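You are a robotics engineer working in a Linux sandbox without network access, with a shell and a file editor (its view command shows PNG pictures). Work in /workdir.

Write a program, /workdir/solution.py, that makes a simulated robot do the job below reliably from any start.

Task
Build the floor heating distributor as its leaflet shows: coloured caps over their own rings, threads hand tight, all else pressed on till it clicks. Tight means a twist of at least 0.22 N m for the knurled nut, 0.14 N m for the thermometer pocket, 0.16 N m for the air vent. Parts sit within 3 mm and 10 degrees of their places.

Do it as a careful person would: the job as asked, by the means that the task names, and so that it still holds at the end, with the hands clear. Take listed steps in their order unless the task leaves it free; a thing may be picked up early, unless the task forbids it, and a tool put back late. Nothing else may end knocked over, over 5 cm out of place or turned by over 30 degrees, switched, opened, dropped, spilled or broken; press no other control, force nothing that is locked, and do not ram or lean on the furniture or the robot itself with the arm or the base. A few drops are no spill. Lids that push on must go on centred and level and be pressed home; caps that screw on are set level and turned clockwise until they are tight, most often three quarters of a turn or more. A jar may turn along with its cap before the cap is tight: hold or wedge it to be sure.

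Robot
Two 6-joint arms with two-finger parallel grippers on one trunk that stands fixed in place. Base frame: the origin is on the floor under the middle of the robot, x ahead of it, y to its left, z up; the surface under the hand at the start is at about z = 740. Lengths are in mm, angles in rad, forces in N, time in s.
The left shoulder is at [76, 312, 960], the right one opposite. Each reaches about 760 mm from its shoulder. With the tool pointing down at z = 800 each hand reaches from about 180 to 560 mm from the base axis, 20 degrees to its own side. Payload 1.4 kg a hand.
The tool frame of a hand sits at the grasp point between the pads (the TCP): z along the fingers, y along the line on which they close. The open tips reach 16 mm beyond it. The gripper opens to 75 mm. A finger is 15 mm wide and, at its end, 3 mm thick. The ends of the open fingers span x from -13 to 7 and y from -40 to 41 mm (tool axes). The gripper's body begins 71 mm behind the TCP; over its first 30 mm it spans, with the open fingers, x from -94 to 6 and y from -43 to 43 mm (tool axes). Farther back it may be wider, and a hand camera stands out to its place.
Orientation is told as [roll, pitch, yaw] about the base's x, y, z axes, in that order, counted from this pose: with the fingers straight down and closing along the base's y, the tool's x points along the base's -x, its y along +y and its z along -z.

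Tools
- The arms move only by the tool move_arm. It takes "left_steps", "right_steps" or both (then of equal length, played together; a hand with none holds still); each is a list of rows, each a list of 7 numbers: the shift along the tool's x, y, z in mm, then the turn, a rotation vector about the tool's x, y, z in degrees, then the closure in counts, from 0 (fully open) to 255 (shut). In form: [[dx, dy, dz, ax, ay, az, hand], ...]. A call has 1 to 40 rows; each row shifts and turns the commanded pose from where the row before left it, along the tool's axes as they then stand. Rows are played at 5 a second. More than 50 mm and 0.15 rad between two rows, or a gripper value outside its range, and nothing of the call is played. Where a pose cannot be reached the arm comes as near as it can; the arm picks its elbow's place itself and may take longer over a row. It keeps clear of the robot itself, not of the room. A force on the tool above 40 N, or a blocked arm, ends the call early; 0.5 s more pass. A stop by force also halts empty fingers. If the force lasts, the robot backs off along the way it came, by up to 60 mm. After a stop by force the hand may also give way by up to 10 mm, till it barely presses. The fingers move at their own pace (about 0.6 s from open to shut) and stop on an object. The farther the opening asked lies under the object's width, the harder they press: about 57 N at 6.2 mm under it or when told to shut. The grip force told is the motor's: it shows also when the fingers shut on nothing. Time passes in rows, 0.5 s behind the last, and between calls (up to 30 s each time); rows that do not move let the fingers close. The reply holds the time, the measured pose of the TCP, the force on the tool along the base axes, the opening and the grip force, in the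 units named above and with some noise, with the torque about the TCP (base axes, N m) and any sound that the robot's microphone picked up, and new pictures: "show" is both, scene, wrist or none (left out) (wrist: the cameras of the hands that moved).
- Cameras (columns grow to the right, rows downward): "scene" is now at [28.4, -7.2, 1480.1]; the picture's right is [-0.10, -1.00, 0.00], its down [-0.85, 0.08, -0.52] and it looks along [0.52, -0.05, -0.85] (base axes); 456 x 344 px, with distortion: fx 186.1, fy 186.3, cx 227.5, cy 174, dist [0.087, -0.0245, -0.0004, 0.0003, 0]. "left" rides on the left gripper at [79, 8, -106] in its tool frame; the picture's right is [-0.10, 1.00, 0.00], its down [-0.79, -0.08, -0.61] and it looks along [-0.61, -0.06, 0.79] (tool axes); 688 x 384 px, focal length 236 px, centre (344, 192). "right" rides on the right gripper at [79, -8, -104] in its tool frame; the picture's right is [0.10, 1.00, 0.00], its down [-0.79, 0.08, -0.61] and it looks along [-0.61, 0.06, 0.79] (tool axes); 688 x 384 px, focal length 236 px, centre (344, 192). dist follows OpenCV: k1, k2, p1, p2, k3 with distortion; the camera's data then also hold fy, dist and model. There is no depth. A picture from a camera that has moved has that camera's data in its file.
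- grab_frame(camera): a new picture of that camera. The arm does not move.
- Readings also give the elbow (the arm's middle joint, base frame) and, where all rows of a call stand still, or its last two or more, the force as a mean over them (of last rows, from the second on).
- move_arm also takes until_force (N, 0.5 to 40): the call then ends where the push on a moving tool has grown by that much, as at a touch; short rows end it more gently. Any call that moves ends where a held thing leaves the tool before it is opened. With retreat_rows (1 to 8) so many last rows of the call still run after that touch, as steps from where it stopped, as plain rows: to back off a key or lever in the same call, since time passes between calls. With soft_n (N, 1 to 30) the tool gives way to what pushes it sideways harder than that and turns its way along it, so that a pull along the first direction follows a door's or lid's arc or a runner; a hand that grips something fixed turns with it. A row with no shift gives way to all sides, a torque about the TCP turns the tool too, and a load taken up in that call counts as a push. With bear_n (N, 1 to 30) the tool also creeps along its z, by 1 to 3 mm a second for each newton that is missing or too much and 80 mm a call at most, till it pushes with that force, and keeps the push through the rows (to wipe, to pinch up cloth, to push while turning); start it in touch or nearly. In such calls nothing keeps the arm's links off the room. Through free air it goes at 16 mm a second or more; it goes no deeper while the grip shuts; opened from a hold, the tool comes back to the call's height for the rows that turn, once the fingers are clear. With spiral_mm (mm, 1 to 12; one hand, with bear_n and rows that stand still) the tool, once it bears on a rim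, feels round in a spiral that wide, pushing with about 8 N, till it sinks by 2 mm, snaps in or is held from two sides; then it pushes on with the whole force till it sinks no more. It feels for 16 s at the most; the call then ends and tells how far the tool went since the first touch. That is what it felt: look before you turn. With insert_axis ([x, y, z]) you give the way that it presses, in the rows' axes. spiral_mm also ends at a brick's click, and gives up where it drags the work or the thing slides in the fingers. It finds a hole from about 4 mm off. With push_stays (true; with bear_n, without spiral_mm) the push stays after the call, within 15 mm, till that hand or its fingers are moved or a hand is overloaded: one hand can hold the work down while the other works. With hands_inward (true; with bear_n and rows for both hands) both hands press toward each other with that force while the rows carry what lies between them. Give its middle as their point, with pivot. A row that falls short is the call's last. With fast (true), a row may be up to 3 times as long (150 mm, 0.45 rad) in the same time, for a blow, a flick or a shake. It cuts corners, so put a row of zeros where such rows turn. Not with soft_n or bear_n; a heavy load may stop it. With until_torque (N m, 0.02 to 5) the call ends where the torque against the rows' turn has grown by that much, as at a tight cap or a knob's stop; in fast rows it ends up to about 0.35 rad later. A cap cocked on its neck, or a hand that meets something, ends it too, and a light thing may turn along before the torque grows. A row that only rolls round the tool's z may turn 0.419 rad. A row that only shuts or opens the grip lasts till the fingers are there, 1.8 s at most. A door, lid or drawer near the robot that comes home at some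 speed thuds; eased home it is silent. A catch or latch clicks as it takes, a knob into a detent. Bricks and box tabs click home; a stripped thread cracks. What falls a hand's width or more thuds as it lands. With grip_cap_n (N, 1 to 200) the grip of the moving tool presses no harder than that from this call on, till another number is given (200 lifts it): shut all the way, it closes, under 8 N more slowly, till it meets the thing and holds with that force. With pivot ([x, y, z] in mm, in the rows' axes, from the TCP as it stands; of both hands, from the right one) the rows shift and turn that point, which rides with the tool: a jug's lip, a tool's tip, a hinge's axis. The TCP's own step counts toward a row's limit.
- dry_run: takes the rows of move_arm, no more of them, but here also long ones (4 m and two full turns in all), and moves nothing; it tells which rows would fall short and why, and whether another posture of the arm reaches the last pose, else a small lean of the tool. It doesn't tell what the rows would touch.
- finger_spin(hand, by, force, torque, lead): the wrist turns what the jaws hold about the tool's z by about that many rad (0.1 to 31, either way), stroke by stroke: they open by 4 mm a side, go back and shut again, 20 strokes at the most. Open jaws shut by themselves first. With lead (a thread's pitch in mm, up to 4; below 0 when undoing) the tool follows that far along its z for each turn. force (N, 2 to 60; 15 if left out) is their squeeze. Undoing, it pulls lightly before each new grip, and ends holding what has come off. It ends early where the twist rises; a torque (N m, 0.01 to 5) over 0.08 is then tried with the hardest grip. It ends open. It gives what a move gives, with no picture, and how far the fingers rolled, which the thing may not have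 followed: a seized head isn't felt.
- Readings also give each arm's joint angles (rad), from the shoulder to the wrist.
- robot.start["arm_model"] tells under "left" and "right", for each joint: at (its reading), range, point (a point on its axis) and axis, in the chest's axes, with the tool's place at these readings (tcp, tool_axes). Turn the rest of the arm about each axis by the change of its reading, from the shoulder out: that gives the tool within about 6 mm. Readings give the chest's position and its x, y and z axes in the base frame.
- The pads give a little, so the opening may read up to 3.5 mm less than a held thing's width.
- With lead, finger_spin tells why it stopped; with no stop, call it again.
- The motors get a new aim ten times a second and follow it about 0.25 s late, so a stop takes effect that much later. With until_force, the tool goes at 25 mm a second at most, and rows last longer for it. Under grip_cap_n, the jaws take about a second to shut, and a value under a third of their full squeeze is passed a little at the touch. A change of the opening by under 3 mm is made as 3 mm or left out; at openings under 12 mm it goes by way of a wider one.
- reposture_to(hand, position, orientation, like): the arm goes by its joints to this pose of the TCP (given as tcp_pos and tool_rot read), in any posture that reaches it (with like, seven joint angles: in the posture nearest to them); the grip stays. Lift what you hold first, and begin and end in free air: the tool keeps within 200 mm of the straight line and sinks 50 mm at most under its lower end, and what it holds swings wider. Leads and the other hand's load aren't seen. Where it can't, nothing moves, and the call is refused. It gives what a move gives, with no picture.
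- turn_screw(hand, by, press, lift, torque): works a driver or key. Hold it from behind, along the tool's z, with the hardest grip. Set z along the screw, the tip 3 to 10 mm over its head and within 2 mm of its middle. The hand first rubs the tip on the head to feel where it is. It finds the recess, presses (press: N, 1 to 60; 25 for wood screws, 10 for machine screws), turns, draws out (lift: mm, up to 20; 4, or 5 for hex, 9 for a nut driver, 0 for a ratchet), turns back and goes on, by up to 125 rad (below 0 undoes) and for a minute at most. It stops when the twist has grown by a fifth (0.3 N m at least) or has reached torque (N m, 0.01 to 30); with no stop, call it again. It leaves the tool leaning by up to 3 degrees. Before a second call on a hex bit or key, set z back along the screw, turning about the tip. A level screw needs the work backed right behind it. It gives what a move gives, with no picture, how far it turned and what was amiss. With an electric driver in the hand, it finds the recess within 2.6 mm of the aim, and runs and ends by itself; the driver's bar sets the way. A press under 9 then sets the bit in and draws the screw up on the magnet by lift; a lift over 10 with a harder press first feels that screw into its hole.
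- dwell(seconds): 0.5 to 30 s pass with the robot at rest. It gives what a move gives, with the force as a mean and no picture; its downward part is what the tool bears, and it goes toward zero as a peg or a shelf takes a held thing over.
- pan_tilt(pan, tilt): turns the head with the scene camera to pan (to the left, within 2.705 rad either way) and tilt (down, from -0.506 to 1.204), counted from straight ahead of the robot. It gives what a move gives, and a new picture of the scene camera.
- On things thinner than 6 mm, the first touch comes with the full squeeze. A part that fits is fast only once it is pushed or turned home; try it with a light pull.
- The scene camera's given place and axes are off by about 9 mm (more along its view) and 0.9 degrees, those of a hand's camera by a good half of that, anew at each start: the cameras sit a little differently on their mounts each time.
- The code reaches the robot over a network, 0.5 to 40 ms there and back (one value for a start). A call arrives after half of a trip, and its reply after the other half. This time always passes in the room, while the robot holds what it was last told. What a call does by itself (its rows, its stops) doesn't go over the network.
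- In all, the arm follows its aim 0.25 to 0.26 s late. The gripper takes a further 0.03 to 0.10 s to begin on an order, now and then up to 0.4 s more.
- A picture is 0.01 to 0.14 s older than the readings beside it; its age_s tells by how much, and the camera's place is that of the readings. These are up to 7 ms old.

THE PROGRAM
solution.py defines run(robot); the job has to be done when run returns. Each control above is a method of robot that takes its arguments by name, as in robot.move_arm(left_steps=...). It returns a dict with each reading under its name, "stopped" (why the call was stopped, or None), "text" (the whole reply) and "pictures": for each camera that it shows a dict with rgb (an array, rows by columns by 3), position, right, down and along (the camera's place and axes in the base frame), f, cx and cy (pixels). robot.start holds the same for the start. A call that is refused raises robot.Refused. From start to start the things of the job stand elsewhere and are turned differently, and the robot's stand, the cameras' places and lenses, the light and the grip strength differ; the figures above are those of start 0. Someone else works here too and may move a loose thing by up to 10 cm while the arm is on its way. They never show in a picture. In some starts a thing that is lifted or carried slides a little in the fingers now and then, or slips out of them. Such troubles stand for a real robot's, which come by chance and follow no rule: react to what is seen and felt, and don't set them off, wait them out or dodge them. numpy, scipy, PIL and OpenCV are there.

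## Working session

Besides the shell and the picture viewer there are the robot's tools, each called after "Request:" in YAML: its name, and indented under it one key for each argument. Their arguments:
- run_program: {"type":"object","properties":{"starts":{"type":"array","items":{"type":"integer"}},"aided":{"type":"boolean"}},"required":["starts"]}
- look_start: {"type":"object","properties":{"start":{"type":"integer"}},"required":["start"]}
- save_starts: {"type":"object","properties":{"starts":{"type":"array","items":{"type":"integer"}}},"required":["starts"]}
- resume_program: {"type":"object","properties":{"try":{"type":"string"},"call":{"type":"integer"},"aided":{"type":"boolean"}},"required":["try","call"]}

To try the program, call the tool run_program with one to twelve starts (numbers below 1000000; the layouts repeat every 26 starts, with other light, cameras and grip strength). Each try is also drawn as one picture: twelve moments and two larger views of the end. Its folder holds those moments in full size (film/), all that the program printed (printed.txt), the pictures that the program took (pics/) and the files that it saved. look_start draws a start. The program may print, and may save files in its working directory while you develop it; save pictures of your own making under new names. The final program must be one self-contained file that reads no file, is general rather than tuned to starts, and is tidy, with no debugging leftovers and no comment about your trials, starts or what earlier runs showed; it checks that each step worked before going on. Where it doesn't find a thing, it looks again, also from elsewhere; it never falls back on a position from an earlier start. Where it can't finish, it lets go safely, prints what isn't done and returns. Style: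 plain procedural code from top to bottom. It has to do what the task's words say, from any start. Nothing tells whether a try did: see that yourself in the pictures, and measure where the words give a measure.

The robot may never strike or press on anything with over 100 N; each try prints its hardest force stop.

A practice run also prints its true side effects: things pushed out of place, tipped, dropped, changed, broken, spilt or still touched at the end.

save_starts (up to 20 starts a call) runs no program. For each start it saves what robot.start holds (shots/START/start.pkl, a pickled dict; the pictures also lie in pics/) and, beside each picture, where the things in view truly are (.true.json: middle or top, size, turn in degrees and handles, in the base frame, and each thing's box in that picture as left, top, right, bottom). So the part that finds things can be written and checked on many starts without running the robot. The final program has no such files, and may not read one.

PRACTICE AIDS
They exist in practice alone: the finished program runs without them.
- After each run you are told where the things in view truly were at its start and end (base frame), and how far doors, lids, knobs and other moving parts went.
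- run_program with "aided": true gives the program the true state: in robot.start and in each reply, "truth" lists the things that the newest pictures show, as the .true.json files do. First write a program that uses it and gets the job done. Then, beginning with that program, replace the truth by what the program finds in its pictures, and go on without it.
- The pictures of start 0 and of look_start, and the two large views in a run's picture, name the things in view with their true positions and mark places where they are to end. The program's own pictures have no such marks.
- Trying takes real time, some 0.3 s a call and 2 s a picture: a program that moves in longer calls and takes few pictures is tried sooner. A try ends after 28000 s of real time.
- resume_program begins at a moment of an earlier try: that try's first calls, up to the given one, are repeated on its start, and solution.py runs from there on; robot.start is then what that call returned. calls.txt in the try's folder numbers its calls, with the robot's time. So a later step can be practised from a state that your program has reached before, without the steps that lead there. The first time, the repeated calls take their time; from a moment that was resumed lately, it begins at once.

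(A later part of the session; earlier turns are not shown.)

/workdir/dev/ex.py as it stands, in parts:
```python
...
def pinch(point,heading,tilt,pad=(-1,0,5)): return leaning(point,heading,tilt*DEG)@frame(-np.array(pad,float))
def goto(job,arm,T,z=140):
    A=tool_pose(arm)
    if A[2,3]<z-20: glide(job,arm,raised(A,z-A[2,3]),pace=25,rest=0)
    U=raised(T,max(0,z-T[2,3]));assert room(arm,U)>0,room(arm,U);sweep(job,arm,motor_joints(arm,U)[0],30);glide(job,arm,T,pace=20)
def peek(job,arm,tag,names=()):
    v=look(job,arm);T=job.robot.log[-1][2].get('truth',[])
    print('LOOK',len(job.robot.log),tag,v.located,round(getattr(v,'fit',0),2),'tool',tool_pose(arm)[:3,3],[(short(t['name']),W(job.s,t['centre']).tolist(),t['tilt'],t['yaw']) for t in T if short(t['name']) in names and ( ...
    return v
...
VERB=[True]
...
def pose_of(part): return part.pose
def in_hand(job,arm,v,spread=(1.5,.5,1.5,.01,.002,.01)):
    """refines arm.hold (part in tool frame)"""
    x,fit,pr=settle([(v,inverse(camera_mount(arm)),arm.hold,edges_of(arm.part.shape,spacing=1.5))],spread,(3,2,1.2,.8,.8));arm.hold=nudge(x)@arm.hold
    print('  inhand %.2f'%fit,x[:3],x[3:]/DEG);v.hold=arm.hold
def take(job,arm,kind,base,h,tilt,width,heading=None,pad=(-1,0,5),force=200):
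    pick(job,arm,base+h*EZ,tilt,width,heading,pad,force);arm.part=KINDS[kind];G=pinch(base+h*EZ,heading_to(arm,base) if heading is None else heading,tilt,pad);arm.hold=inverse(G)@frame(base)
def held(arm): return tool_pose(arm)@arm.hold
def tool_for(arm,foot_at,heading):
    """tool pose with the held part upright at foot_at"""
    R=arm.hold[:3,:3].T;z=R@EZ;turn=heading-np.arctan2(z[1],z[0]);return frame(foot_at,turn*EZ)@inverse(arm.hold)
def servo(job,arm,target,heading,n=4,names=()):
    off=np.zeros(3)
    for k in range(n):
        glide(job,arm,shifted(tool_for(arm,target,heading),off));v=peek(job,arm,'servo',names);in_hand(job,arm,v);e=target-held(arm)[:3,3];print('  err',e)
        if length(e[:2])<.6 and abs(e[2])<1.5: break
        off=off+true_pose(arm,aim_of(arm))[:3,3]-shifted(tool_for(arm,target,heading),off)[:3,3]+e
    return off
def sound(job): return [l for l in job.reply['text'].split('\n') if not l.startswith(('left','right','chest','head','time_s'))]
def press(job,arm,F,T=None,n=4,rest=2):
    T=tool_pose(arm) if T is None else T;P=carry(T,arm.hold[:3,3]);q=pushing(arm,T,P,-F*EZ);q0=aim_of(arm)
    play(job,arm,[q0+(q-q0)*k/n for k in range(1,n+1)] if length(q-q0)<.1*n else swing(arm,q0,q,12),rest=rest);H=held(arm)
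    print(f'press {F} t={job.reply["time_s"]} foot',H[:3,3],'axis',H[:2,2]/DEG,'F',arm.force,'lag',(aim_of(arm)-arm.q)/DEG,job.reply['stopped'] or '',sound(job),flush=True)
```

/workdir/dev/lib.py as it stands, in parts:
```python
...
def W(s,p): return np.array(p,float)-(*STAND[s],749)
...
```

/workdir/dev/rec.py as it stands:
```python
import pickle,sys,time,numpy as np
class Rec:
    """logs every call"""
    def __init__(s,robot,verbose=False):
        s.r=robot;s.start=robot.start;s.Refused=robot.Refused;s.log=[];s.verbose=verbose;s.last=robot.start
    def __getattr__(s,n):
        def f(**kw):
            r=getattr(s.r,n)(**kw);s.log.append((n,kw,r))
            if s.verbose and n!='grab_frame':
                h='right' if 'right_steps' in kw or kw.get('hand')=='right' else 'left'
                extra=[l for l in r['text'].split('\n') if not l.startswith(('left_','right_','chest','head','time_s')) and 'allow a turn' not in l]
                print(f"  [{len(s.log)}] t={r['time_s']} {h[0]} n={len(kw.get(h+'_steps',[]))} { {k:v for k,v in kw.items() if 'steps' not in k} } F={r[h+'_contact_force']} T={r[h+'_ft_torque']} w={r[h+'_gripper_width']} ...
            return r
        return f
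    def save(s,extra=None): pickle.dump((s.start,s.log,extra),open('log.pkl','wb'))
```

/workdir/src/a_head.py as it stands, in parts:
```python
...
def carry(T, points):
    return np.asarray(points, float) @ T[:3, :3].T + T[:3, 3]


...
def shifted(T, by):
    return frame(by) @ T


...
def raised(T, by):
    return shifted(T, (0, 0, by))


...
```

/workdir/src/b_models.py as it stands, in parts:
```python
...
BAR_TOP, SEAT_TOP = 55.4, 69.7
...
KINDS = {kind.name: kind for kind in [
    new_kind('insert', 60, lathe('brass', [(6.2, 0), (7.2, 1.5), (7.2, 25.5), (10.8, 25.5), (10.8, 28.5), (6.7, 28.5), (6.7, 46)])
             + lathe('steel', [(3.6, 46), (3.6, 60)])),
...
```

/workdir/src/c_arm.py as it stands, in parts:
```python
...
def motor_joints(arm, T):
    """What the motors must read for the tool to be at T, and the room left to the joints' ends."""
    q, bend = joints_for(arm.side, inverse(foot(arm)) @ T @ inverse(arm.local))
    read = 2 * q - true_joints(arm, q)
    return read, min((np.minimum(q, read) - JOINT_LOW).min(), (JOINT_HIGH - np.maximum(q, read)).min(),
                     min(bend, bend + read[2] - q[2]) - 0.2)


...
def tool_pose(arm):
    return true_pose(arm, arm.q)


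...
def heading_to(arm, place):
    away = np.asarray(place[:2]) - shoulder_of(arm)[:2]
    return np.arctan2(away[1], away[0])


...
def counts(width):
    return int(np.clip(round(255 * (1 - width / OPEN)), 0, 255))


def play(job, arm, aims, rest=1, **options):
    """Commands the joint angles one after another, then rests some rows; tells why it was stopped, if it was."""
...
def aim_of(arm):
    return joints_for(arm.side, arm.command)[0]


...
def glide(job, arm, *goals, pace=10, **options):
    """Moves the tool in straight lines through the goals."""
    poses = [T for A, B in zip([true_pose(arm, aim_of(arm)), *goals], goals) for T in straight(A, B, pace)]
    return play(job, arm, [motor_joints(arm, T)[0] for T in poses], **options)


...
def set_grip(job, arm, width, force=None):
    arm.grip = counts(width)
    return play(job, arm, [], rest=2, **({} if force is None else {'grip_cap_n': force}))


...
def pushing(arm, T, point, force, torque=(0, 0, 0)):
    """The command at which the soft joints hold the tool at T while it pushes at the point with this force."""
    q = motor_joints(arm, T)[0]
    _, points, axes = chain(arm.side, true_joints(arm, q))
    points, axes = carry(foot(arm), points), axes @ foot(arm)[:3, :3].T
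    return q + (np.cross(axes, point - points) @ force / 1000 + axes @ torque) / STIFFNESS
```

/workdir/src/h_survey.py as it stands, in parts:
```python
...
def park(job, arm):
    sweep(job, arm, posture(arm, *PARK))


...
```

View /workdir/v/a.png

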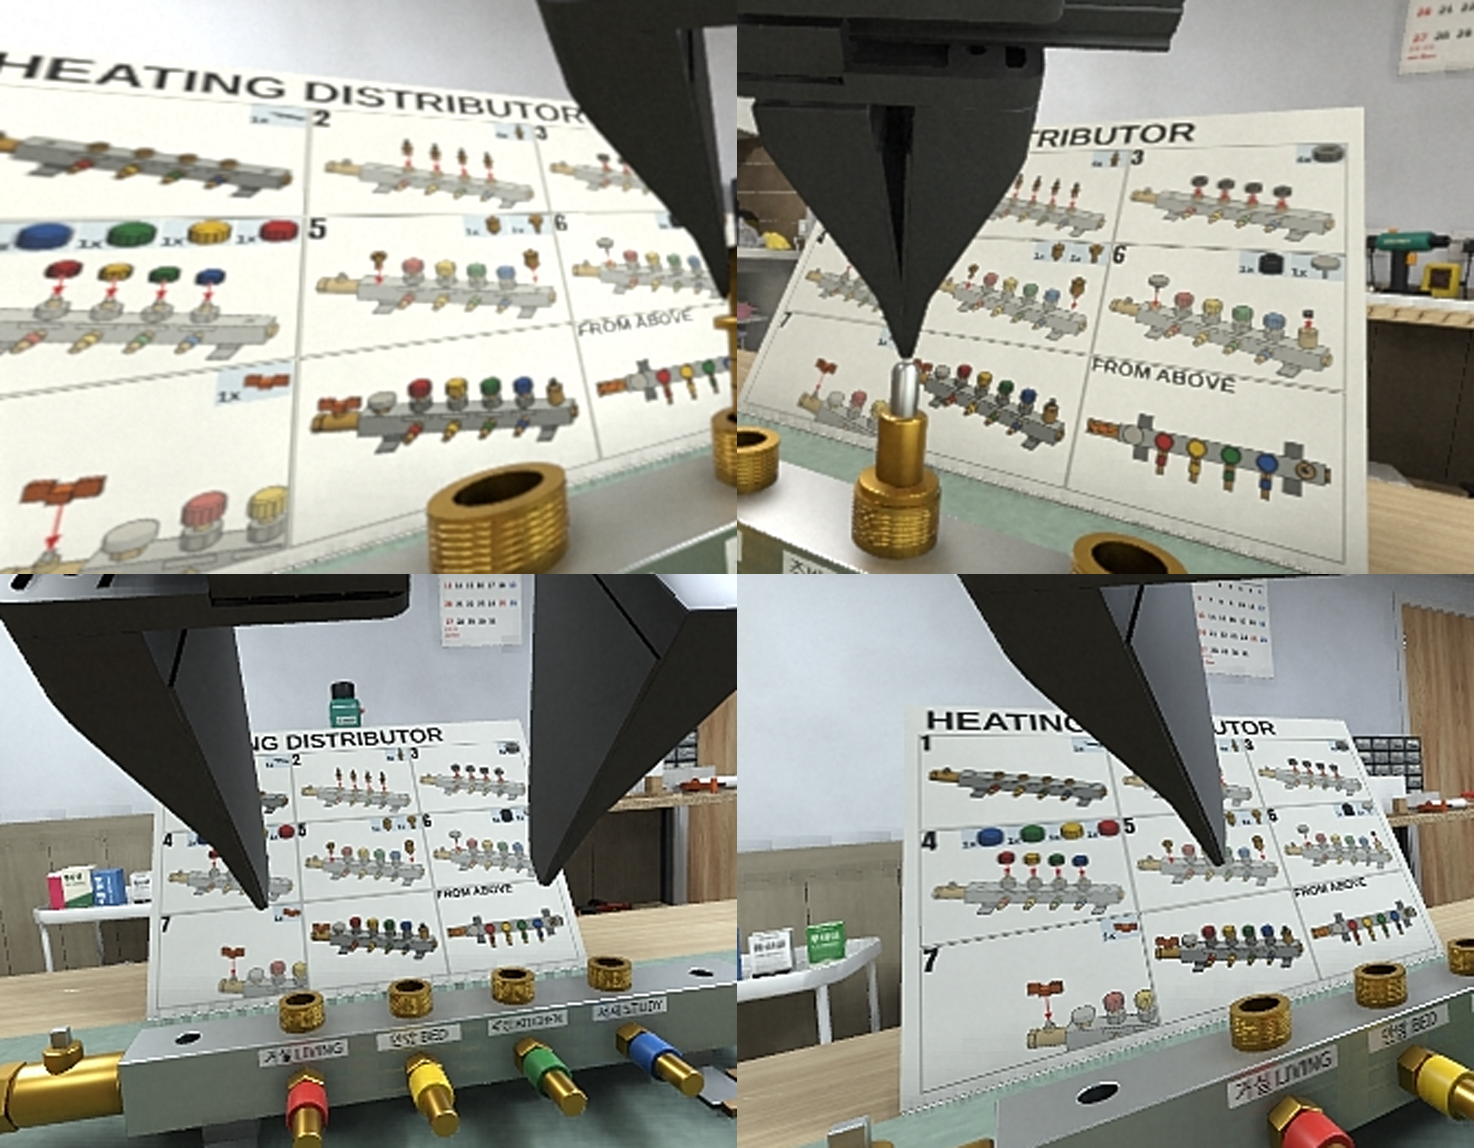

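```bash
cd /workdir; python - <<'E'
s=open('dev/ex.py').read()
s=s.replace("""def sound(job): return [l for l in job.reply['text'].split('\\n') if not l.startswith(('left','right','chest','head','time_s'))]""",
"""def sound(job): return [l for l in job.reply['text'].split('\\n') if l.startswith('heard')] or ''""")
s=s.replace("spread=(1.5,.5,1.5,.01,.002,.01)","spread=(.7,.5,.7,.01,.002,.01)")
s+='''
def upright_at(arm,foot_at):
    T=tool_pose(arm);return tool_for(arm,foot_at,np.arctan2(T[1,2],T[0,2]))
def ramp(job,arm,forces):
    for F in forces:
        press(job,arm,F,upright_at(arm,held(arm)[:3,3]))
        if sound(job): return True
def lower(job,arm,S,h,off,zs):
    for z in zs:
        glide(job,arm,shifted(tool_for(arm,S+z*EZ,h),off),pace=2);print('lower',z,held(arm)[:3,3],arm.force,sound(job))
        if held(arm)[2,3]>S[2]+z+5: break
def strokes(job,arm,P,tilt,n,half,width,F=2,force=200,pad=(1,0,8),names=()):
    h0=heading_to(arm,P);z=P[2]
    for k in range(n):
        G=lambda a: pinch(P,h0+a*DEG,tilt,pad)
        arm.grip=counts(width);play(job,arm,[],rest=1);h=tool_pose(arm);a0=(np.arctan2(h[1,2],h[0,2])-h0)/DEG
        play(job,arm,[motor_joints(arm,G(a))[0] for a in np.linspace(a0,half,int(abs(half-a0)/7)+2)[1:]]);peek(job,arm,'open',names)
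        set_grip(job,arm,0,force)
        for a0,a1 in ((half,0),(0,-half)):
            play(job,arm,[pushing(arm,G(a),P,-F*EZ) for a in np.linspace(a0,a1,6)[1:]],rest=2);T=tool_pose(arm);c=carry(T,pad)
            print(f' stroke {k} to {a1}: at {(np.arctan2(T[1,2],T[0,2])-h0)/DEG:.1f}',c,'F',arm.force,'Tz %.2f'%(arm.torque[2]),'lag',(aim_of(arm)-arm.q)/DEG,'w',arm.width,job.reply['stopped'] or '',sound(job),flush=True)
        play(job,arm,[motor_joints(arm,pinch(P,np.arctan2(T[1,2],T[0,2]),tilt,pad))[0]],rest=0)
'''
open('dev/ex.py','w').write(s)
s=open('src/b_models.py').read()
s=s.replace("[(6.2, 0), (7.2, 1.5), (7.2, 25.5), (10.8, 25.5), (10.8, 28.5), (6.7, 28.5), (6.7, 46)]","[(6.6, 0), (7.4, 1.2), (7.4, 24), (11, 24), (11, 27), (6.6, 27), (6.6, 46)]")
open('src/b_models.py','w').write(s)
E
cat > solution.py <<'E'
import sys; sys.path.insert(0,'/workdir/dev')
from ex import *
VERB[0]=False
@wrap
def run(job,robot,L,R):
    park(job,R);park(job,L);s=11
    take(job,L,'insert',W(s,(491,368,749)),39,50,45);in_hand(job,L,peek(job,L,'held',['insert']))
    S=np.array([0,-31,SEAT_TOP]);h=heading_to(L,S)
    goto(job,L,tool_for(L,S+15*EZ,h));off=servo(job,L,S+4*EZ,h,4,['insert'])
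    lower(job,L,S,h,off,(-4,-14,-22,-26));peek(job,L,'in',['insert'])
    ramp(job,L,(5,10,15,20,25,28,31,34));peek(job,L,'pressed',['insert']);ramp(job,L,(20,10,0));ramp(job,L,(-2,-4));peek(job,L,'pulled',['insert'])
    lower(job,L,S,h,off,(-25,))
    set_grip(job,L,40);L.part=None;glide(job,L,raised(tool_pose(L),40));peek(job,L,'rel',['insert'])
    goto(job,L,pinch((-100,100,170),0,40));park(job,L)
    take(job,R,'nut',W(s,(508,-272,749)),11,46,60,pad=(1,0,8));in_hand(job,R,peek(job,R,'held',['nut']))
    h=heading_to(R,S);top=S+36*EZ
    goto(job,R,tool_for(R,top+15*EZ,h));off=servo(job,R,top-6*EZ,h,4,['nut'])
    lower(job,R,S,h,off,(20,12,6,2,-2,-6,-10,-14));peek(job,R,'on',['nut','insert']);print('CALL',len(robot.log))
    ramp(job,R,(3,5,0));z=held(R)[2,3]
    strokes(job,R,np.r_[S[:2],z+11],46,8,25,50,names=['nut'])
E
```

```text
(no output)
```

Request:
run_program:
  starts: [11]
  aided: true

```text
start 11: the program ran to its end; ended at 178 s after 134 calls; force stops 0; side effects: wj nut2 is still touched; picture: runs/014_start11/film.png
truly, at the start (base frame, mm): valve insert middle [487.0, 532.0, 770.0], turned 169.0 degrees; valve insert middle [491.0, 368.0, 779.0], turned 20.0 degrees; valve insert middle [365.0, 239.0, 770.0], turned 111.0 degrees; valve insert middle [371.0, 351.0, 770.0], turned -178.0 degrees; knurled nut middle [483.0, -366.0, 758.0], turned 91.0 degrees; knurled nut middle [371.0, -398.0, 749.0], turned -86.0 degrees; knurled nut middle [508.0, -272.0, 758.0], turned 106.0 degrees; knurled nut middle [554.0, -382.0, 758.0], turned -56.0 degrees; red valve cap middle [385.0, 129.0, 751.0], turned 135.0 degrees; yellow valve cap middle [564.0, 379.0, 760.0], turned 55.0 degrees; green valve cap middle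 [374.0, -83.0, 751.0], turned 152.0 degrees; blue valve cap middle [347.0, 49.0, 751.0], turned -104.0 degrees; thermometer pocket middle [401.0, 330.0, 751.0], turned 40.0 degrees; dial thermometer middle [441.0, 165.0, 771.0], turned -172.0 degrees; air vent middle [392.0, -349.0, 756.0], turned 70.0 degrees; vent cap middle [442.0, -147.0, 757.0], turned -171.0 degrees
truly, at the end (base frame, mm): valve insert middle [487.0, 532.0, 770.0], turned 169.0 degrees; valve insert middle [591.0, 4.0, 825.0], turned -8.0 degrees; valve insert middle [365.0, 239.0, 770.0], turned 111.0 degrees; valve insert middle [371.0, 351.0, 770.0], turned -178.0 degrees; knurled nut middle [483.0, -366.0, 758.0], turned 91.0 degrees; knurled nut middle [590.0, 4.0, 821.0], turned 97.0 degrees; knurled nut middle [554.0, -382.0, 758.0], turned -56.0 degrees; red valve cap middle [385.0, 129.0, 751.0], turned 135.0 degrees; yellow valve cap middle [564.0, 379.0, 760.0], turned 55.0 degrees; green valve cap middle [374.0, -83.0, 751.0], turned 152.0 degrees; blue valve cap middle [347.0, 49.0, 751.0], turned -104.0 degrees; thermometer pocket middle [401.0, 330.0, 751.0], turned 40.0 degrees; dial thermometer middle [442.0, 165.0, 771.0], turned -172.0 degrees; butterfly handle middle [409.0, -225.0, 749.0], turned -85.0 degrees; distributor bar middle [580.0, 65.0, 784.0], turned -90.0 degrees; valve kit board middle [595.0, 60.0, 761.0], turned -90.0 degrees
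```

```bash
cd /workdir; cut -c1-220 $(ls -d runs/* | tail -1)/out.txt | sed 's/  */ /g'
```

```text
at [ 0.99 -0.97 1.11]
gripped [ 2.17 -1.16 1.5 ]
LOOK 9 held True 0.48 tool [-105.15 330.89 78.65] [('insert', [-104.0, 331.0, 66.0], 1, 27.0)]
 inhand 0.25 [ 2.73 -0.37 -0.21] [-0.02 0.04 0.25]
LOOK 14 servo True 0.45 tool [ -4.9 -31.49 116.12] [('insert', [-4.0, -33.0, 103.0], 0, -10.0)]
 inhand 0.35 [ 0.72 0.13 -0.78] [-0.07 0.01 0.16]
 err [4.12 1.18 1.05]
LOOK 16 servo True 0.46 tool [ -0.5 -31.78 116.76] [('insert', [1.0, -33.0, 104.0], 0, -10.0)]
 inhand 0.35 [ 0.12 0.03 -0.12] [ 0.02 -0.01 0.03]
 err [-0.47 1.41 0.42]
LOOK 18 servo True 0.44 tool [ -1.53 -29.68 114.56] [('insert', [0.0, -31.0, 102.0], 1, -10.0)]
 inhand 0.38 [-0.1 0.11 0.19] [ 0.08 -0.03 -0.04]
 err [ 0.72 -0.75 2.67]
LOOK 20 servo True 0.47 tool [ -0.14 -30.65 118.35] [('insert', [1.0, -32.0, 106.0], 0, -10.0)]
 inhand 0.32 [ 0.1 -0.02 0.01] [-0. -0.02 0.05]
 err [-0.91 0.22 -1.04]
lower -4 [ -0.43 -30.14 66.59] [-3.2 0.8 0.2] 
lower -14 [ -0.43 -30.68 56.7 ] [ 0.4 -0.3 0.3] 
lower -22 [ -0.19 -30.58 48.51] [-3.1 1.5 0.4] 
lower -26 [ -0.34 -30.31 44.83] [-2.2 1.4 0.7] 
LOOK 25 in True 0.44 tool [ -1.49 -29.38 89.14] [('insert', [0.0, -31.0, 76.0], 1, -10.0)]
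press 5 t=30.1 foot [ -2.54 -30.55 43.45] axis [ 0.6 -0.19] F [-1.2 0.8 3.8] lag [-0.06 0.27 0.83 3.74 0.15 -0.08] 
press 10 t=31.8 foot [ -4.98 -29.57 40.38] axis [ 0.48 -0.38] F [2. 0.5 8.4] lag [-0.04 1.01 0.6 8.68 0.06 0.08] 
press 15 t=33.5 foot [ -8.18 -28.87 36.03] axis [ 0.58 -0.44] F [ 1.5 -1.7 16.6] lag [-0.09 1.46 0.89 13.26 0.13 0.09] 
press 20 t=35.2 foot [-10.02 -28.94 32.07] axis [ 0.32 -0.42] F [ 3.3 -0.7 21.1] lag [-0.08 1.85 1.48 17.94 0.26 0.28] 
press 25 t=36.9 foot [ -0.18 -33.94 42.6 ] axis [-2.73 1.24] F [-9. 5.4 12.7] lag [0. 0. 0. 0. 0. 0.] stopped in row 6 (left hand): the arm was blocked; the commanded pose is now the measured one 
press 28 t=40.2 foot [ -1.93 -32.69 41.43] axis [-0.15 -0.21] F [-11.3 7.6 14.5] lag [0. 0. 0. 0. 0. 0.] stopped in row 15 (left hand): the arm was blocked; the commanded pose is now the measured one 
press 31 t=43.6 foot [ -1.92 -33.21 41.24] axis [-0.44 -0.04] F [-11.8 6.1 14.6] lag [0. 0. 0. 0. 0. 0.] stopped in row 15 (left hand): the arm was blocked; the commanded pose is now the measured one 
press 34 t=46.9 foot [ -0.78 -31.64 40.95] axis [-0.49 -0. ] F [-11.9 7.1 13.5] lag [0. 0. 0. 0. 0. 0.] stopped in row 14 (left hand): the arm was blocked; the commanded pose is now the measured one 
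LOOK 34 pressed True 0.43 tool [ -0.88 -30.27 88.3 ] [('insert', [1.0, -31.0, 76.0], 0, -8.0)]
press 20 t=48.7 foot [ -9.21 -26.5 29.33] axis [ 2.42 -1.54] F [ 2.6 -1. 26.9] lag [-0.08 1.35 1.23 16.31 0.09 0.24] 
press 10 t=50.4 foot [ -5.43 -28.71 32.08] axis [-0.91 0.43] F [-4.8 2.3 24.5] lag [-0.01 1.03 0.87 9.98 0.02 0.09] 
press 0 t=52.1 foot [ 1.14 -31.34 42.74] axis [-1.59 1.06] F [-12.5 7.2 23.8] lag [0.19 0.68 0.06 1.19 0.31 0.08] 
press -2 t=53.8 foot [ 1.3 -31.53 44.85] axis [ 0.34 -0.06] F [-10. 5.6 17.8] lag [ 0.02 -0.25 0.66 -2.9 0.02 -0.11] 
press -4 t=55.5 foot [ 1.64 -32.61 46.44] axis [0.26 0.03] F [-8.4 5.6 12.2] lag [-0.01 -0.6 0.53 -4.49 0.15 -0.05] 
LOOK 40 pulled True 0.44 tool [ -0.45 -30.25 88.53] [('insert', [1.0, -31.0, 76.0], 2, -8.0)]
lower -25 [ -0.8 -30.76 44.02] [-8.8 4.9 9.9] 
LOOK 44 rel True 0.44 tool [-15.86 -21.3 94.33] [('insert', [1.0, -31.0, 76.0], 0, -8.0)]
at [-1.24 -0.25 0.76]
gripped [-1.25 -0.26 0.66]
LOOK 55 held True 0.35 tool [ -90.11 -307.07 53.75] [('nut', [-84.0, -307.0, 45.0], 1, 106.0), ('nut', [-36.0, -417.0, 9.0], 0, -56.0)]
 inhand 0.49 [-0.53 0.34 0.48] [-0.1 -0.05 0.03]
LOOK 60 servo True 0.41 tool [ -7.28 -35.65 114.29] [('nut', [-2.0, -32.0, 106.0], 1, 132.0), ('nut', [-36.0, -417.0, 9.0], 0, -56.0)]
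 inhand 0.44 [-0.1 -0.09 0.6 ] [-0.01 0.03 0.04]
 err [2.23 1.4 3.07]
LOOK 62 servo True 0.41 tool [ -4.09 -33.73 117.57] [('nut', [2.0, -30.0, 109.0], 0, 132.0), ('nut', [-36.0, -417.0, 9.0], 0, -56.0)]
 inhand 0.43 [-0.5 0. 0.62] [-0.06 0.05 0.07]
 err [-1.7 -0.98 -0.15]
LOOK 64 servo True 0.41 tool [ -6.65 -35.2 113.81] [('nut', [-1.0, -32.0, 105.0], 1, 132.0), ('nut', [-36.0, -417.0, 9.0], 0, -56.0)]
 inhand 0.45 [0.04 0.07 0.07] [-0.02 0.02 0.01]
 err [0.99 0.48 3.73]
LOOK 66 servo True 0.42 tool [ -5.47 -34.42 118.38] [('nut', [0.0, -31.0, 110.0], 0, 132.0), ('nut', [-36.0, -417.0, 9.0], 0, -56.0)]
 inhand 0.45 [-0.35 -0.1 0.44] [0. 0.04 0.01]
 err [-0.81 -0.53 -0.82]
lower 20 [ -0.83 -30.17 90. ] [ 1.5 0.7 -0.2] 
lower 12 [ 0.82 -30.68 84.4 ] [-0.8 0.6 0.8] 
lower 6 [ 0.67 -31.21 77.72] [-0.4 -0.4 0.7] 
lower 2 [ 0.95 -30.86 73.9 ] [-1.7 0. -0.5] 
lower -2 [ 1.36 -30.49 69.99] [-0.2 0.4 -0.3] 
lower -6 [ 1.07 -29.51 65.87] [ 0.8 -0.4 0.8] 
lower -10 [ 0.98 -30.4 63.22] [3. 2.3 3. ] 
lower -14 [ 1.02 -29.94 61.74] [-5.9 -4.3 8.6] 
LOOK 75 on True 0.38 tool [ -5. -34.31 81.87] [('insert', [1.0, -31.0, 76.0], 0, -8.0), ('nut', [0.0, -31.0, 73.0], 0, 136.0), ('nut', [-36.0, -417.0, 9.0], 0, -56.0)]
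CALL 75
press 3 t=99.5 foot [ 0.68 -30.72 63.99] axis [ 0.4 -0.18] F [-0.8 -0.3 5.5] lag [ 0.11 0.37 0.31 2.22 0.26 -0.23] 
press 5 t=101.2 foot [ -0.2 -30.11 63. ] axis [ 0.35 -0.21] F [0.4 0.9 9.2] lag [-0.04 0.46 0.46 4.14 -0. -0.49] 
press 0 t=102.9 foot [ 0.94 -30.16 64.71] axis [ 0.18 -0.36] F [-6.2 -1.8 3.4] lag [ 0.13 -0.05 0.49 -0.4 0.11 -0.45] 
LOOK 81 open True 0.32 tool [ -2.35 -34.68 80.33] [('nut', [0.0, -31.0, 73.0], 0, 134.0), ('nut', [-36.0, -417.0, 9.0], 0, -56.0)]
 stroke 0 to 0: at 0.3 [ 0.28 -30.21 73.57] F [2.9 2.5 0.9] Tz 0.06 lag [-0.01 -0.29 0.78 1.31 0.21 0.2 ] w 32.6 
 stroke 0 to -25: at -24.1 [ 0.36 -30.12 73.25] F [-0.9 -2.4 0.5] Tz 0.07 lag [ 0.14 -0.09 0.26 1.77 0.42 0.54] w 32.4 
LOOK 88 open True 0.3 tool [ -1.71 -36.65 81.48] [('nut', [0.0, -31.0, 73.0], 0, 83.0), ('nut', [-36.0, -417.0, 9.0], 0, -56.0)]
 stroke 1 to 0: at 0.6 [ -0.72 -30.72 73.99] F [-2.8 -1.4 2.3] Tz 0.04 lag [ 0.08 -0.16 0.8 0.87 0.48 0.04] w 32.4 
 stroke 1 to -25: at -24.2 [ -1.18 -30.43 74. ] F [-2.2 -1.6 1.1] Tz 0.03 lag [ 0.07 0.3 -0.27 1.8 0.27 0.2 ] w 32.4 
LOOK 95 open True 0.31 tool [ -1.72 -35.7 81.23] [('nut', [0.0, -31.0, 73.0], 0, 33.0), ('nut', [-36.0, -417.0, 9.0], 0, -56.0)]
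 stroke 2 to 0: at 0.5 [ -0.28 -30.3 74.15] F [0.8 1. 3.5] Tz 0.04 lag [ 0.05 -0.21 0.87 0.97 0.39 -0.04] w 32.9 
 stroke 2 to -25: at -24.7 [ -0.37 -30.49 73.53] F [-6.2 -3.9 3.3] Tz 0.07 lag [ 0.1 -0.29 0.99 0.61 0.13 -0.22] w 32.9 
LOOK 102 open True 0.31 tool [ -2.46 -35.27 81.28] [('nut', [0.0, -31.0, 73.0], 0, -17.0), ('nut', [-36.0, -417.0, 9.0], 0, -56.0)]
 stroke 3 to 0: at 0.4 [ -0.26 -31.03 73.51] F [0.7 1.2 5.2] Tz 0.02 lag [ 0.06 -0.25 0.85 0.92 0.3 0.28] w 31.9 
 stroke 3 to -25: at -24.6 [ -0.95 -30.93 73.51] F [-0.5 -0.6 2. ] Tz 0.05 lag [0.04 0.06 0.16 1.38 0.01 0.28] w 31.9 
LOOK 109 open True 0.31 tool [ -2.42 -34.51 81.56] [('nut', [0.0, -31.0, 73.0], 0, -66.0), ('nut', [-36.0, -417.0, 9.0], 0, -56.0)]
 stroke 4 to 0: at 0.2 [ 0.7 -31.21 73. ] F [1.3 1.7 1.3] Tz 0.03 lag [ 0.09 -0.34 0.76 1.33 0.23 0.39] w 32.9 
 stroke 4 to -25: at -24.7 [ 0.01 -30.41 72.99] F [-1.1 -0.5 1.1] Tz 0.04 lag [ 0.01 -0.15 0.3 1.64 -0.1 0.49] w 32.9 
LOOK 116 open True 0.32 tool [ -1.75 -35.15 80.94] [('nut', [0.0, -31.0, 72.0], 0, -115.0), ('nut', [-36.0, -417.0, 9.0], 0, -56.0)]
 stroke 5 to 0: at 0.6 [ -0.1 -29.93 73.47] F [1.5 0.6 4.8] Tz 0.07 lag [ 0.01 -0.29 0.79 1.23 0.41 0.18] w 32.6 
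 stroke 5 to -25: at -24.8 [ -0.48 -30.13 73.37] F [-2.4 -3.6 2.4] Tz 0.05 lag [-0.01 -0.21 0.65 1.08 -0.11 -0.09] w 32.6 
LOOK 123 open True 0.3 tool [ -1.84 -35.19 80.53] [('nut', [0.0, -31.0, 72.0], 0, -166.0), ('nut', [-36.0, -417.0, 9.0], 0, -56.0)]
 stroke 6 to 0: at 0.6 [ 1. -30.99 73.36] F [1.6 1.3 3.2] Tz 0.04 lag [ 0.17 -0.39 0.94 1.2 0.54 0.42] w 32.0 
 stroke 6 to -25: at -25.0 [ 0.13 -30.1 73.16] F [-3.7 -3.2 3.4] Tz 0.03 lag [-0.06 -0.27 0.59 1.38 -0.37 0.03] w 32.0 
LOOK 130 open True 0.31 tool [ -2.61 -33.89 80.62] [('nut', [0.0, -31.0, 72.0], 0, 146.0), ('nut', [-36.0, -417.0, 9.0], 0, -56.0)]
 stroke 7 to 0: at 0.4 [ 0.12 -30.03 72.87] F [3. 2.5 2.9] Tz 0.04 lag [-0.03 -0.21 0.31 1.92 0.23 0.32] w 32.9 
 stroke 7 to -25: at -25.0 [ 0. -30.38 72.36] F [-2.9 -1.9 1.7] Tz 0.03 lag [-0.05 -0.3 0.47 1.51 -0.35 0.22] w 32.9 
```

```bash
cd /workdir; ls; wc -l src/*.py dev/*.py; cat src/a_head.py src/b_models.py
```

```text
dev
pics
runs
shots
solution.py
src
start0
v
  143 src/a_head.py
   72 src/b_models.py
  214 src/c_arm.py
  242 src/d_see.py
   45 src/h_survey.py
   22 dev/arm.py
   61 dev/base.py
   25 dev/cam.py
   73 dev/ex.py
   10 dev/f1.py
   28 dev/f2.py
   46 dev/f3.py
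   19 dev/f4.py
   17 dev/g1.py
  110 dev/geo.py
   25 dev/kin0.py
   65 dev/lib.py
   43 dev/models.py
   18 dev/mont.py
   15 dev/rec.py
   18 dev/t1.py
   16 dev/t10.py
   15 dev/t2.py
    7 dev/t3.py
    8 dev/t4.py
   25 dev/t5.py
   77 dev/t6.py
   48 dev/t7.py
    9 dev/t8.py
   31 dev/t9.py
   25 dev/t9b.py
 1572 total
"""Builds the floor heating distributor of the leaflet with both arms.

Everything is worked out in the distributor's frame: the origin lies on the board under the middle
of the bar, x points away from the robot, y to its left and z up.  Lengths are in mm, angles in rad.
A pose is a 4 x 4 matrix; a part's own z runs from its lower end to its upper end.
"""
from types import SimpleNamespace as Record

import cv2
import numpy as np

DEG = np.pi / 180
EX, EY, EZ = np.eye(3)


# ---------------------------------------------------------------------------------------- geometry

def spin(vector):
    return cv2.Rodrigues(np.asarray(vector, float))[0]


def spin_of(R):
    axis = np.array([R[2, 1] - R[1, 2], R[0, 2] - R[2, 0], R[1, 0] - R[0, 1]]) / 2
    sine, cosine = np.linalg.norm(axis), (np.trace(R[:3, :3]) - 1) / 2
    if cosine < -0.99:
        return cv2.Rodrigues(np.ascontiguousarray(R[:3, :3]))[0].ravel()
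    return axis * np.arctan2(sine, cosine) / max(sine, 1e-12)


def frame(place=(0, 0, 0), turn=(0, 0, 0)):
    T = np.eye(4)
    T[:3, :3] = turn if np.ndim(turn) == 2 else spin(turn)
    T[:3, 3] = place
    return T


def inverse(T):
    return frame(-T[:3, :3].T @ T[:3, 3], T[:3, :3].T)


def carry(T, points):
    return np.asarray(points, float) @ T[:3, :3].T + T[:3, 3]


def nudge(x):
    return frame(x[:3], x[3:6])


def change(A, B):
    """The shift and turn from pose A to pose B, in A's axes."""
    D = inverse(A) @ B
    return np.r_[D[:3, 3], spin_of(D)]


def unit(v):
    v = np.asarray(v, float)
    return v / (np.linalg.norm(v, axis=-1, keepdims=True) + 1e-12)


def length(v):
    return np.linalg.norm(v, axis=-1)


def angle(a, b):
    return np.arccos(np.clip(unit(a) @ unit(b), -1, 1))


def shifted(T, by):
    return frame(by) @ T


def turned(T, about, turn):
    return frame(about, turn) @ frame(-np.asarray(about, float)) @ T


def raised(T, by):
    return shifted(T, (0, 0, by))


# ------------------------------------------------------------------- solids made of convex pieces

def lathe(stuff, profile, T=np.eye(4), sides=20):
    """A turned body from its (radius, height) profile; with few sides, a prism over these flats."""
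    a = (np.arange(sides) + 0.5) * 2 * np.pi / sides
    grow = 1.006 if sides > 8 else 1 / np.cos(np.pi / sides)
    rings = [carry(T, np.c_[grow * r * np.cos(a), grow * r * np.sin(a), np.full(sides, h)]) for r, h in profile]
    return [(stuff, rings[k], rings[k + 1]) for k in range(len(rings) - 1) if profile[k + 1][1] > profile[k][1]]


def block(stuff, x0, x1, y0, y1, z0, z1, T=np.eye(4)):
    low, high = (carry(T, [[x0, y0, z], [x1, y0, z], [x1, y1, z], [x0, y1, z]]) for z in (z0, z1))
    return [(stuff, low, high)]


def bore(radius, T):
    """The mouth of a hole that opens along the z of T."""
    return lathe('bore', [(radius, -0.05), (radius, 0.05)], T)


def moved(pieces, T):
    return [(stuff, carry(T, low), carry(T, high)) for stuff, low, high in pieces]


def solid(pieces):
    """Faces, edges and bounding balls of a list of (stuff, lower ring, upper ring)."""
    planes, balls, ends, faces, stuffs = [], [], [], [], []
    for stuff, low, high in pieces:
        n = len(low)
        nxt = np.roll(np.arange(n), -1)
        middle = (low.mean(0) + high.mean(0)) / 2
        normals = unit(np.vstack([np.cross(low[nxt] + high[nxt] - low - high, high + high[nxt] - low - low[nxt])]
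                                 + [np.cross(ring - ring.mean(0), ring[nxt] - ring.mean(0)).sum(0)
                                    for ring in (high, low)]))
        at = np.vstack([low, high[0], low[0]])
        normals *= np.sign(((at - middle) * normals).sum(1))[:, None]
        planes.append(np.c_[normals, (normals * at).sum(1)])
        balls.append([*middle, length(np.vstack([low, high]) - middle).max()])
        side, top, bottom = normals[:n], np.tile(normals[n], (n, 1)), np.tile(normals[n + 1], (n, 1))
        edges = [(high, high[nxt], top, side), (low, low[nxt], bottom, side), (low[nxt], high[nxt], side, side[nxt])]
        for a, b, one, other in edges[:1] if stuff == 'bore' else edges:
            ends.append(np.stack([a, b], 1))
            faces.append(np.stack([one, other], 1))
            stuffs += [stuff] * n
    faces = np.vstack(faces)
    return Record(pieces=pieces, planes=planes, balls=np.array(balls), ends=np.vstack(ends), faces=faces,
                  stuff=np.array(stuffs), sharp=(faces[:, 0] * faces[:, 1]).sum(1) < 0.75)


def hidden(shape, points, eye, slack=0.25):
    """Which of the points the shape hides from the eye."""
    out = np.zeros(len(points), bool)
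    rays, centres = eye - points, shape.balls[:, :3]
    square = (rays * rays).sum(1)[:, None] + 1e-9
    ahead = rays @ centres.T - (rays * points).sum(1)[:, None]
    t = np.clip(ahead / square, 0, 1)
    apart = (points * points).sum(1)[:, None] - 2 * points @ centres.T + (centres * centres).sum(1)
    near = apart - 2 * t * ahead + t * t * square < (shape.balls[:, 3] + 1) ** 2
    for k in np.flatnonzero(near.any(0)):
        i, planes = np.flatnonzero(near[:, k] & ~out), shape.planes[k]
        rate = rays[i] @ planes[:, :3].T + 1e-9
        t = (planes[:, 3] - slack - points[i] @ planes[:, :3].T) / rate
        out[i[np.where(rate < 0, t, 0).max(1) < np.where(rate > 0, t, 1).min(1)]] = True
    return out


# ------------------------------------------------------------------------ the things of this job

TABLE = -9.0
BOARD = (-160.0, 168.0, -424.0, 474.0)
BAR_TOP, SEAT_TOP = 55.4, 69.7
COLOURS = ('red', 'yellow', 'green', 'blue')
SEATS = (93.0, 31.0, -31.0, -93.0)
POCKET_Y, VENT_Y, SPINDLE_Y = 155.0, -155.0, 218.0
# The wooden holders: x, y, half width, height, bore radius, offset of the bores.
HOLDERS = ((-100, 405, 46.8, 26, 8.4, 30), (-70, 300, 18.6, 30, 6.4, 0), (-130, 230, 15.4, 33, 3.4, 0),
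           (-65, -245, 18.5, 13.5, 6.1, 0))


def distributor():
    pieces = block('steel', -20, 20, -185, 185, 16.2, BAR_TOP)
    for colour, y in zip(COLOURS, SEATS):
        pieces += lathe('brass', [(11.9, BAR_TOP), (11.9, SEAT_TOP)], frame((0, y, 0)))
        pieces += bore(7.3, frame((0, y, SEAT_TOP)))
        outlet = frame((0, y, 31.3), -90 * DEG * EY)
        pieces += lathe('brass', [(8.3, 20), (8.3, 33)], outlet, 6) + lathe(colour, [(9.3, 33), (9.3, 51.3)], outlet)
        pieces += lathe('brass', [(6.1, 51.3), (6.1, 69.8)], outlet)
    pieces += bore(5.9, frame((0, POCKET_Y, BAR_TOP))) + bore(5.9, frame((0, VENT_Y, BAR_TOP)))
    pipe, neck = frame((0, 0, 35.7), -90 * DEG * EX), frame((0, SPINDLE_Y, 0))
    pieces += lathe('brass', [(15.4, 185), (15.4, 241.2)], pipe) + lathe('brass', [(15.1, 241.2), (15.1, 252.7)], pipe, 6)
    return pieces + lathe('brass', [(8.6, 35.7), (8.6, 59.4)], neck) + block('steel', -3.4, 3.4, -3.4, 3.4, 59.4, 69.2, neck)


def board():
    pieces = block('board', *BOARD, TABLE, 0)
    for x, y, half, height, radius, offset in HOLDERS:
        pieces += block('wood', x - half, x + half, y - half, y + half, 0, height)
        for dx, dy in {(a * offset, b * offset) for a in (1, -1) for b in (1, -1)}:
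            pieces += bore(radius, frame((x + dx, y + dy, height)))
    return pieces


FIXTURE = solid(distributor() + board())

# A finger's sections along the tool's z: z, x of the edge near the camera, x of the far edge, thickness.
FINGER = np.array([[13, 7.0, -6.7, 1.4], [4, 7.0, -15.0, 3.3], [-5, 6.9, -21.5, 4.8], [-18, 8.7, -29.7, 6.1],
                   [-30, 8.4, -37.5, 11.6], [-50, 9.0, -53.0, 19.3]])
OPEN = 75.0


def gripper(width):
    """The gripper's pieces in the tool's axes, at this opening."""
    sections = [(-72, 9, -62, 26), (-56, 9, -57, 24), *FINGER[::-1], (16, 3, -4, 1.2)]
    pieces = block('black', -94, 8, -52, 52, -101, -68)
    for side in (1, -1):
        rings = [np.array([[near, 0, z], [near, thick, z], [far, thick, z], [far, 0, z]]) for z, near, far, thick in sections]
        rings = [(ring + width / 2 * EY) * (1, side, 1) for ring in rings]
        pieces += [('black', low, high) for low, high in zip(rings, rings[1:])]
    return pieces


def new_kind(name, height, pieces):
    return Record(name=name, height=height, shape=solid(pieces))


KINDS = {kind.name: kind for kind in [
    new_kind('insert', 60, lathe('brass', [(6.6, 0), (7.4, 1.2), (7.4, 24), (11, 24), (11, 27), (6.6, 27), (6.6, 46)])
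             + lathe('steel', [(3.6, 46), (3.6, 60)])),
    new_kind('nut', 18, lathe('steel', [(17, 0), (17, 18)]) + bore(7.1, frame((0, 0, 18)))),
    *[new_kind(colour, 23, lathe(colour, [(18.1, 0), (18.1, 19.8), (15.2, 23)])) for colour in COLOURS],
    new_kind('pocket', 42, lathe('brass', [(5.5, 0), (5.5, 28)]) + lathe('brass', [(12, 28), (12, 42)], sides=6)
             + bore(3, frame((0, 0, 42)))),
    new_kind('dial', 44, lathe('steel', [(2.8, 0), (2.8, 30.6), (20.6, 30.6), (20.6, 44)])),
    new_kind('vent', 66, lathe('brass', [(5, 0), (5, 9.4), (7.3, 9.4), (15.8, 17.7), (15.8, 54), (3.4, 54), (3.4, 66)])),
    new_kind('tip', 16, lathe('black', [(8.3, 0), (8.3, 14), (6.8, 16)])),
]}
```

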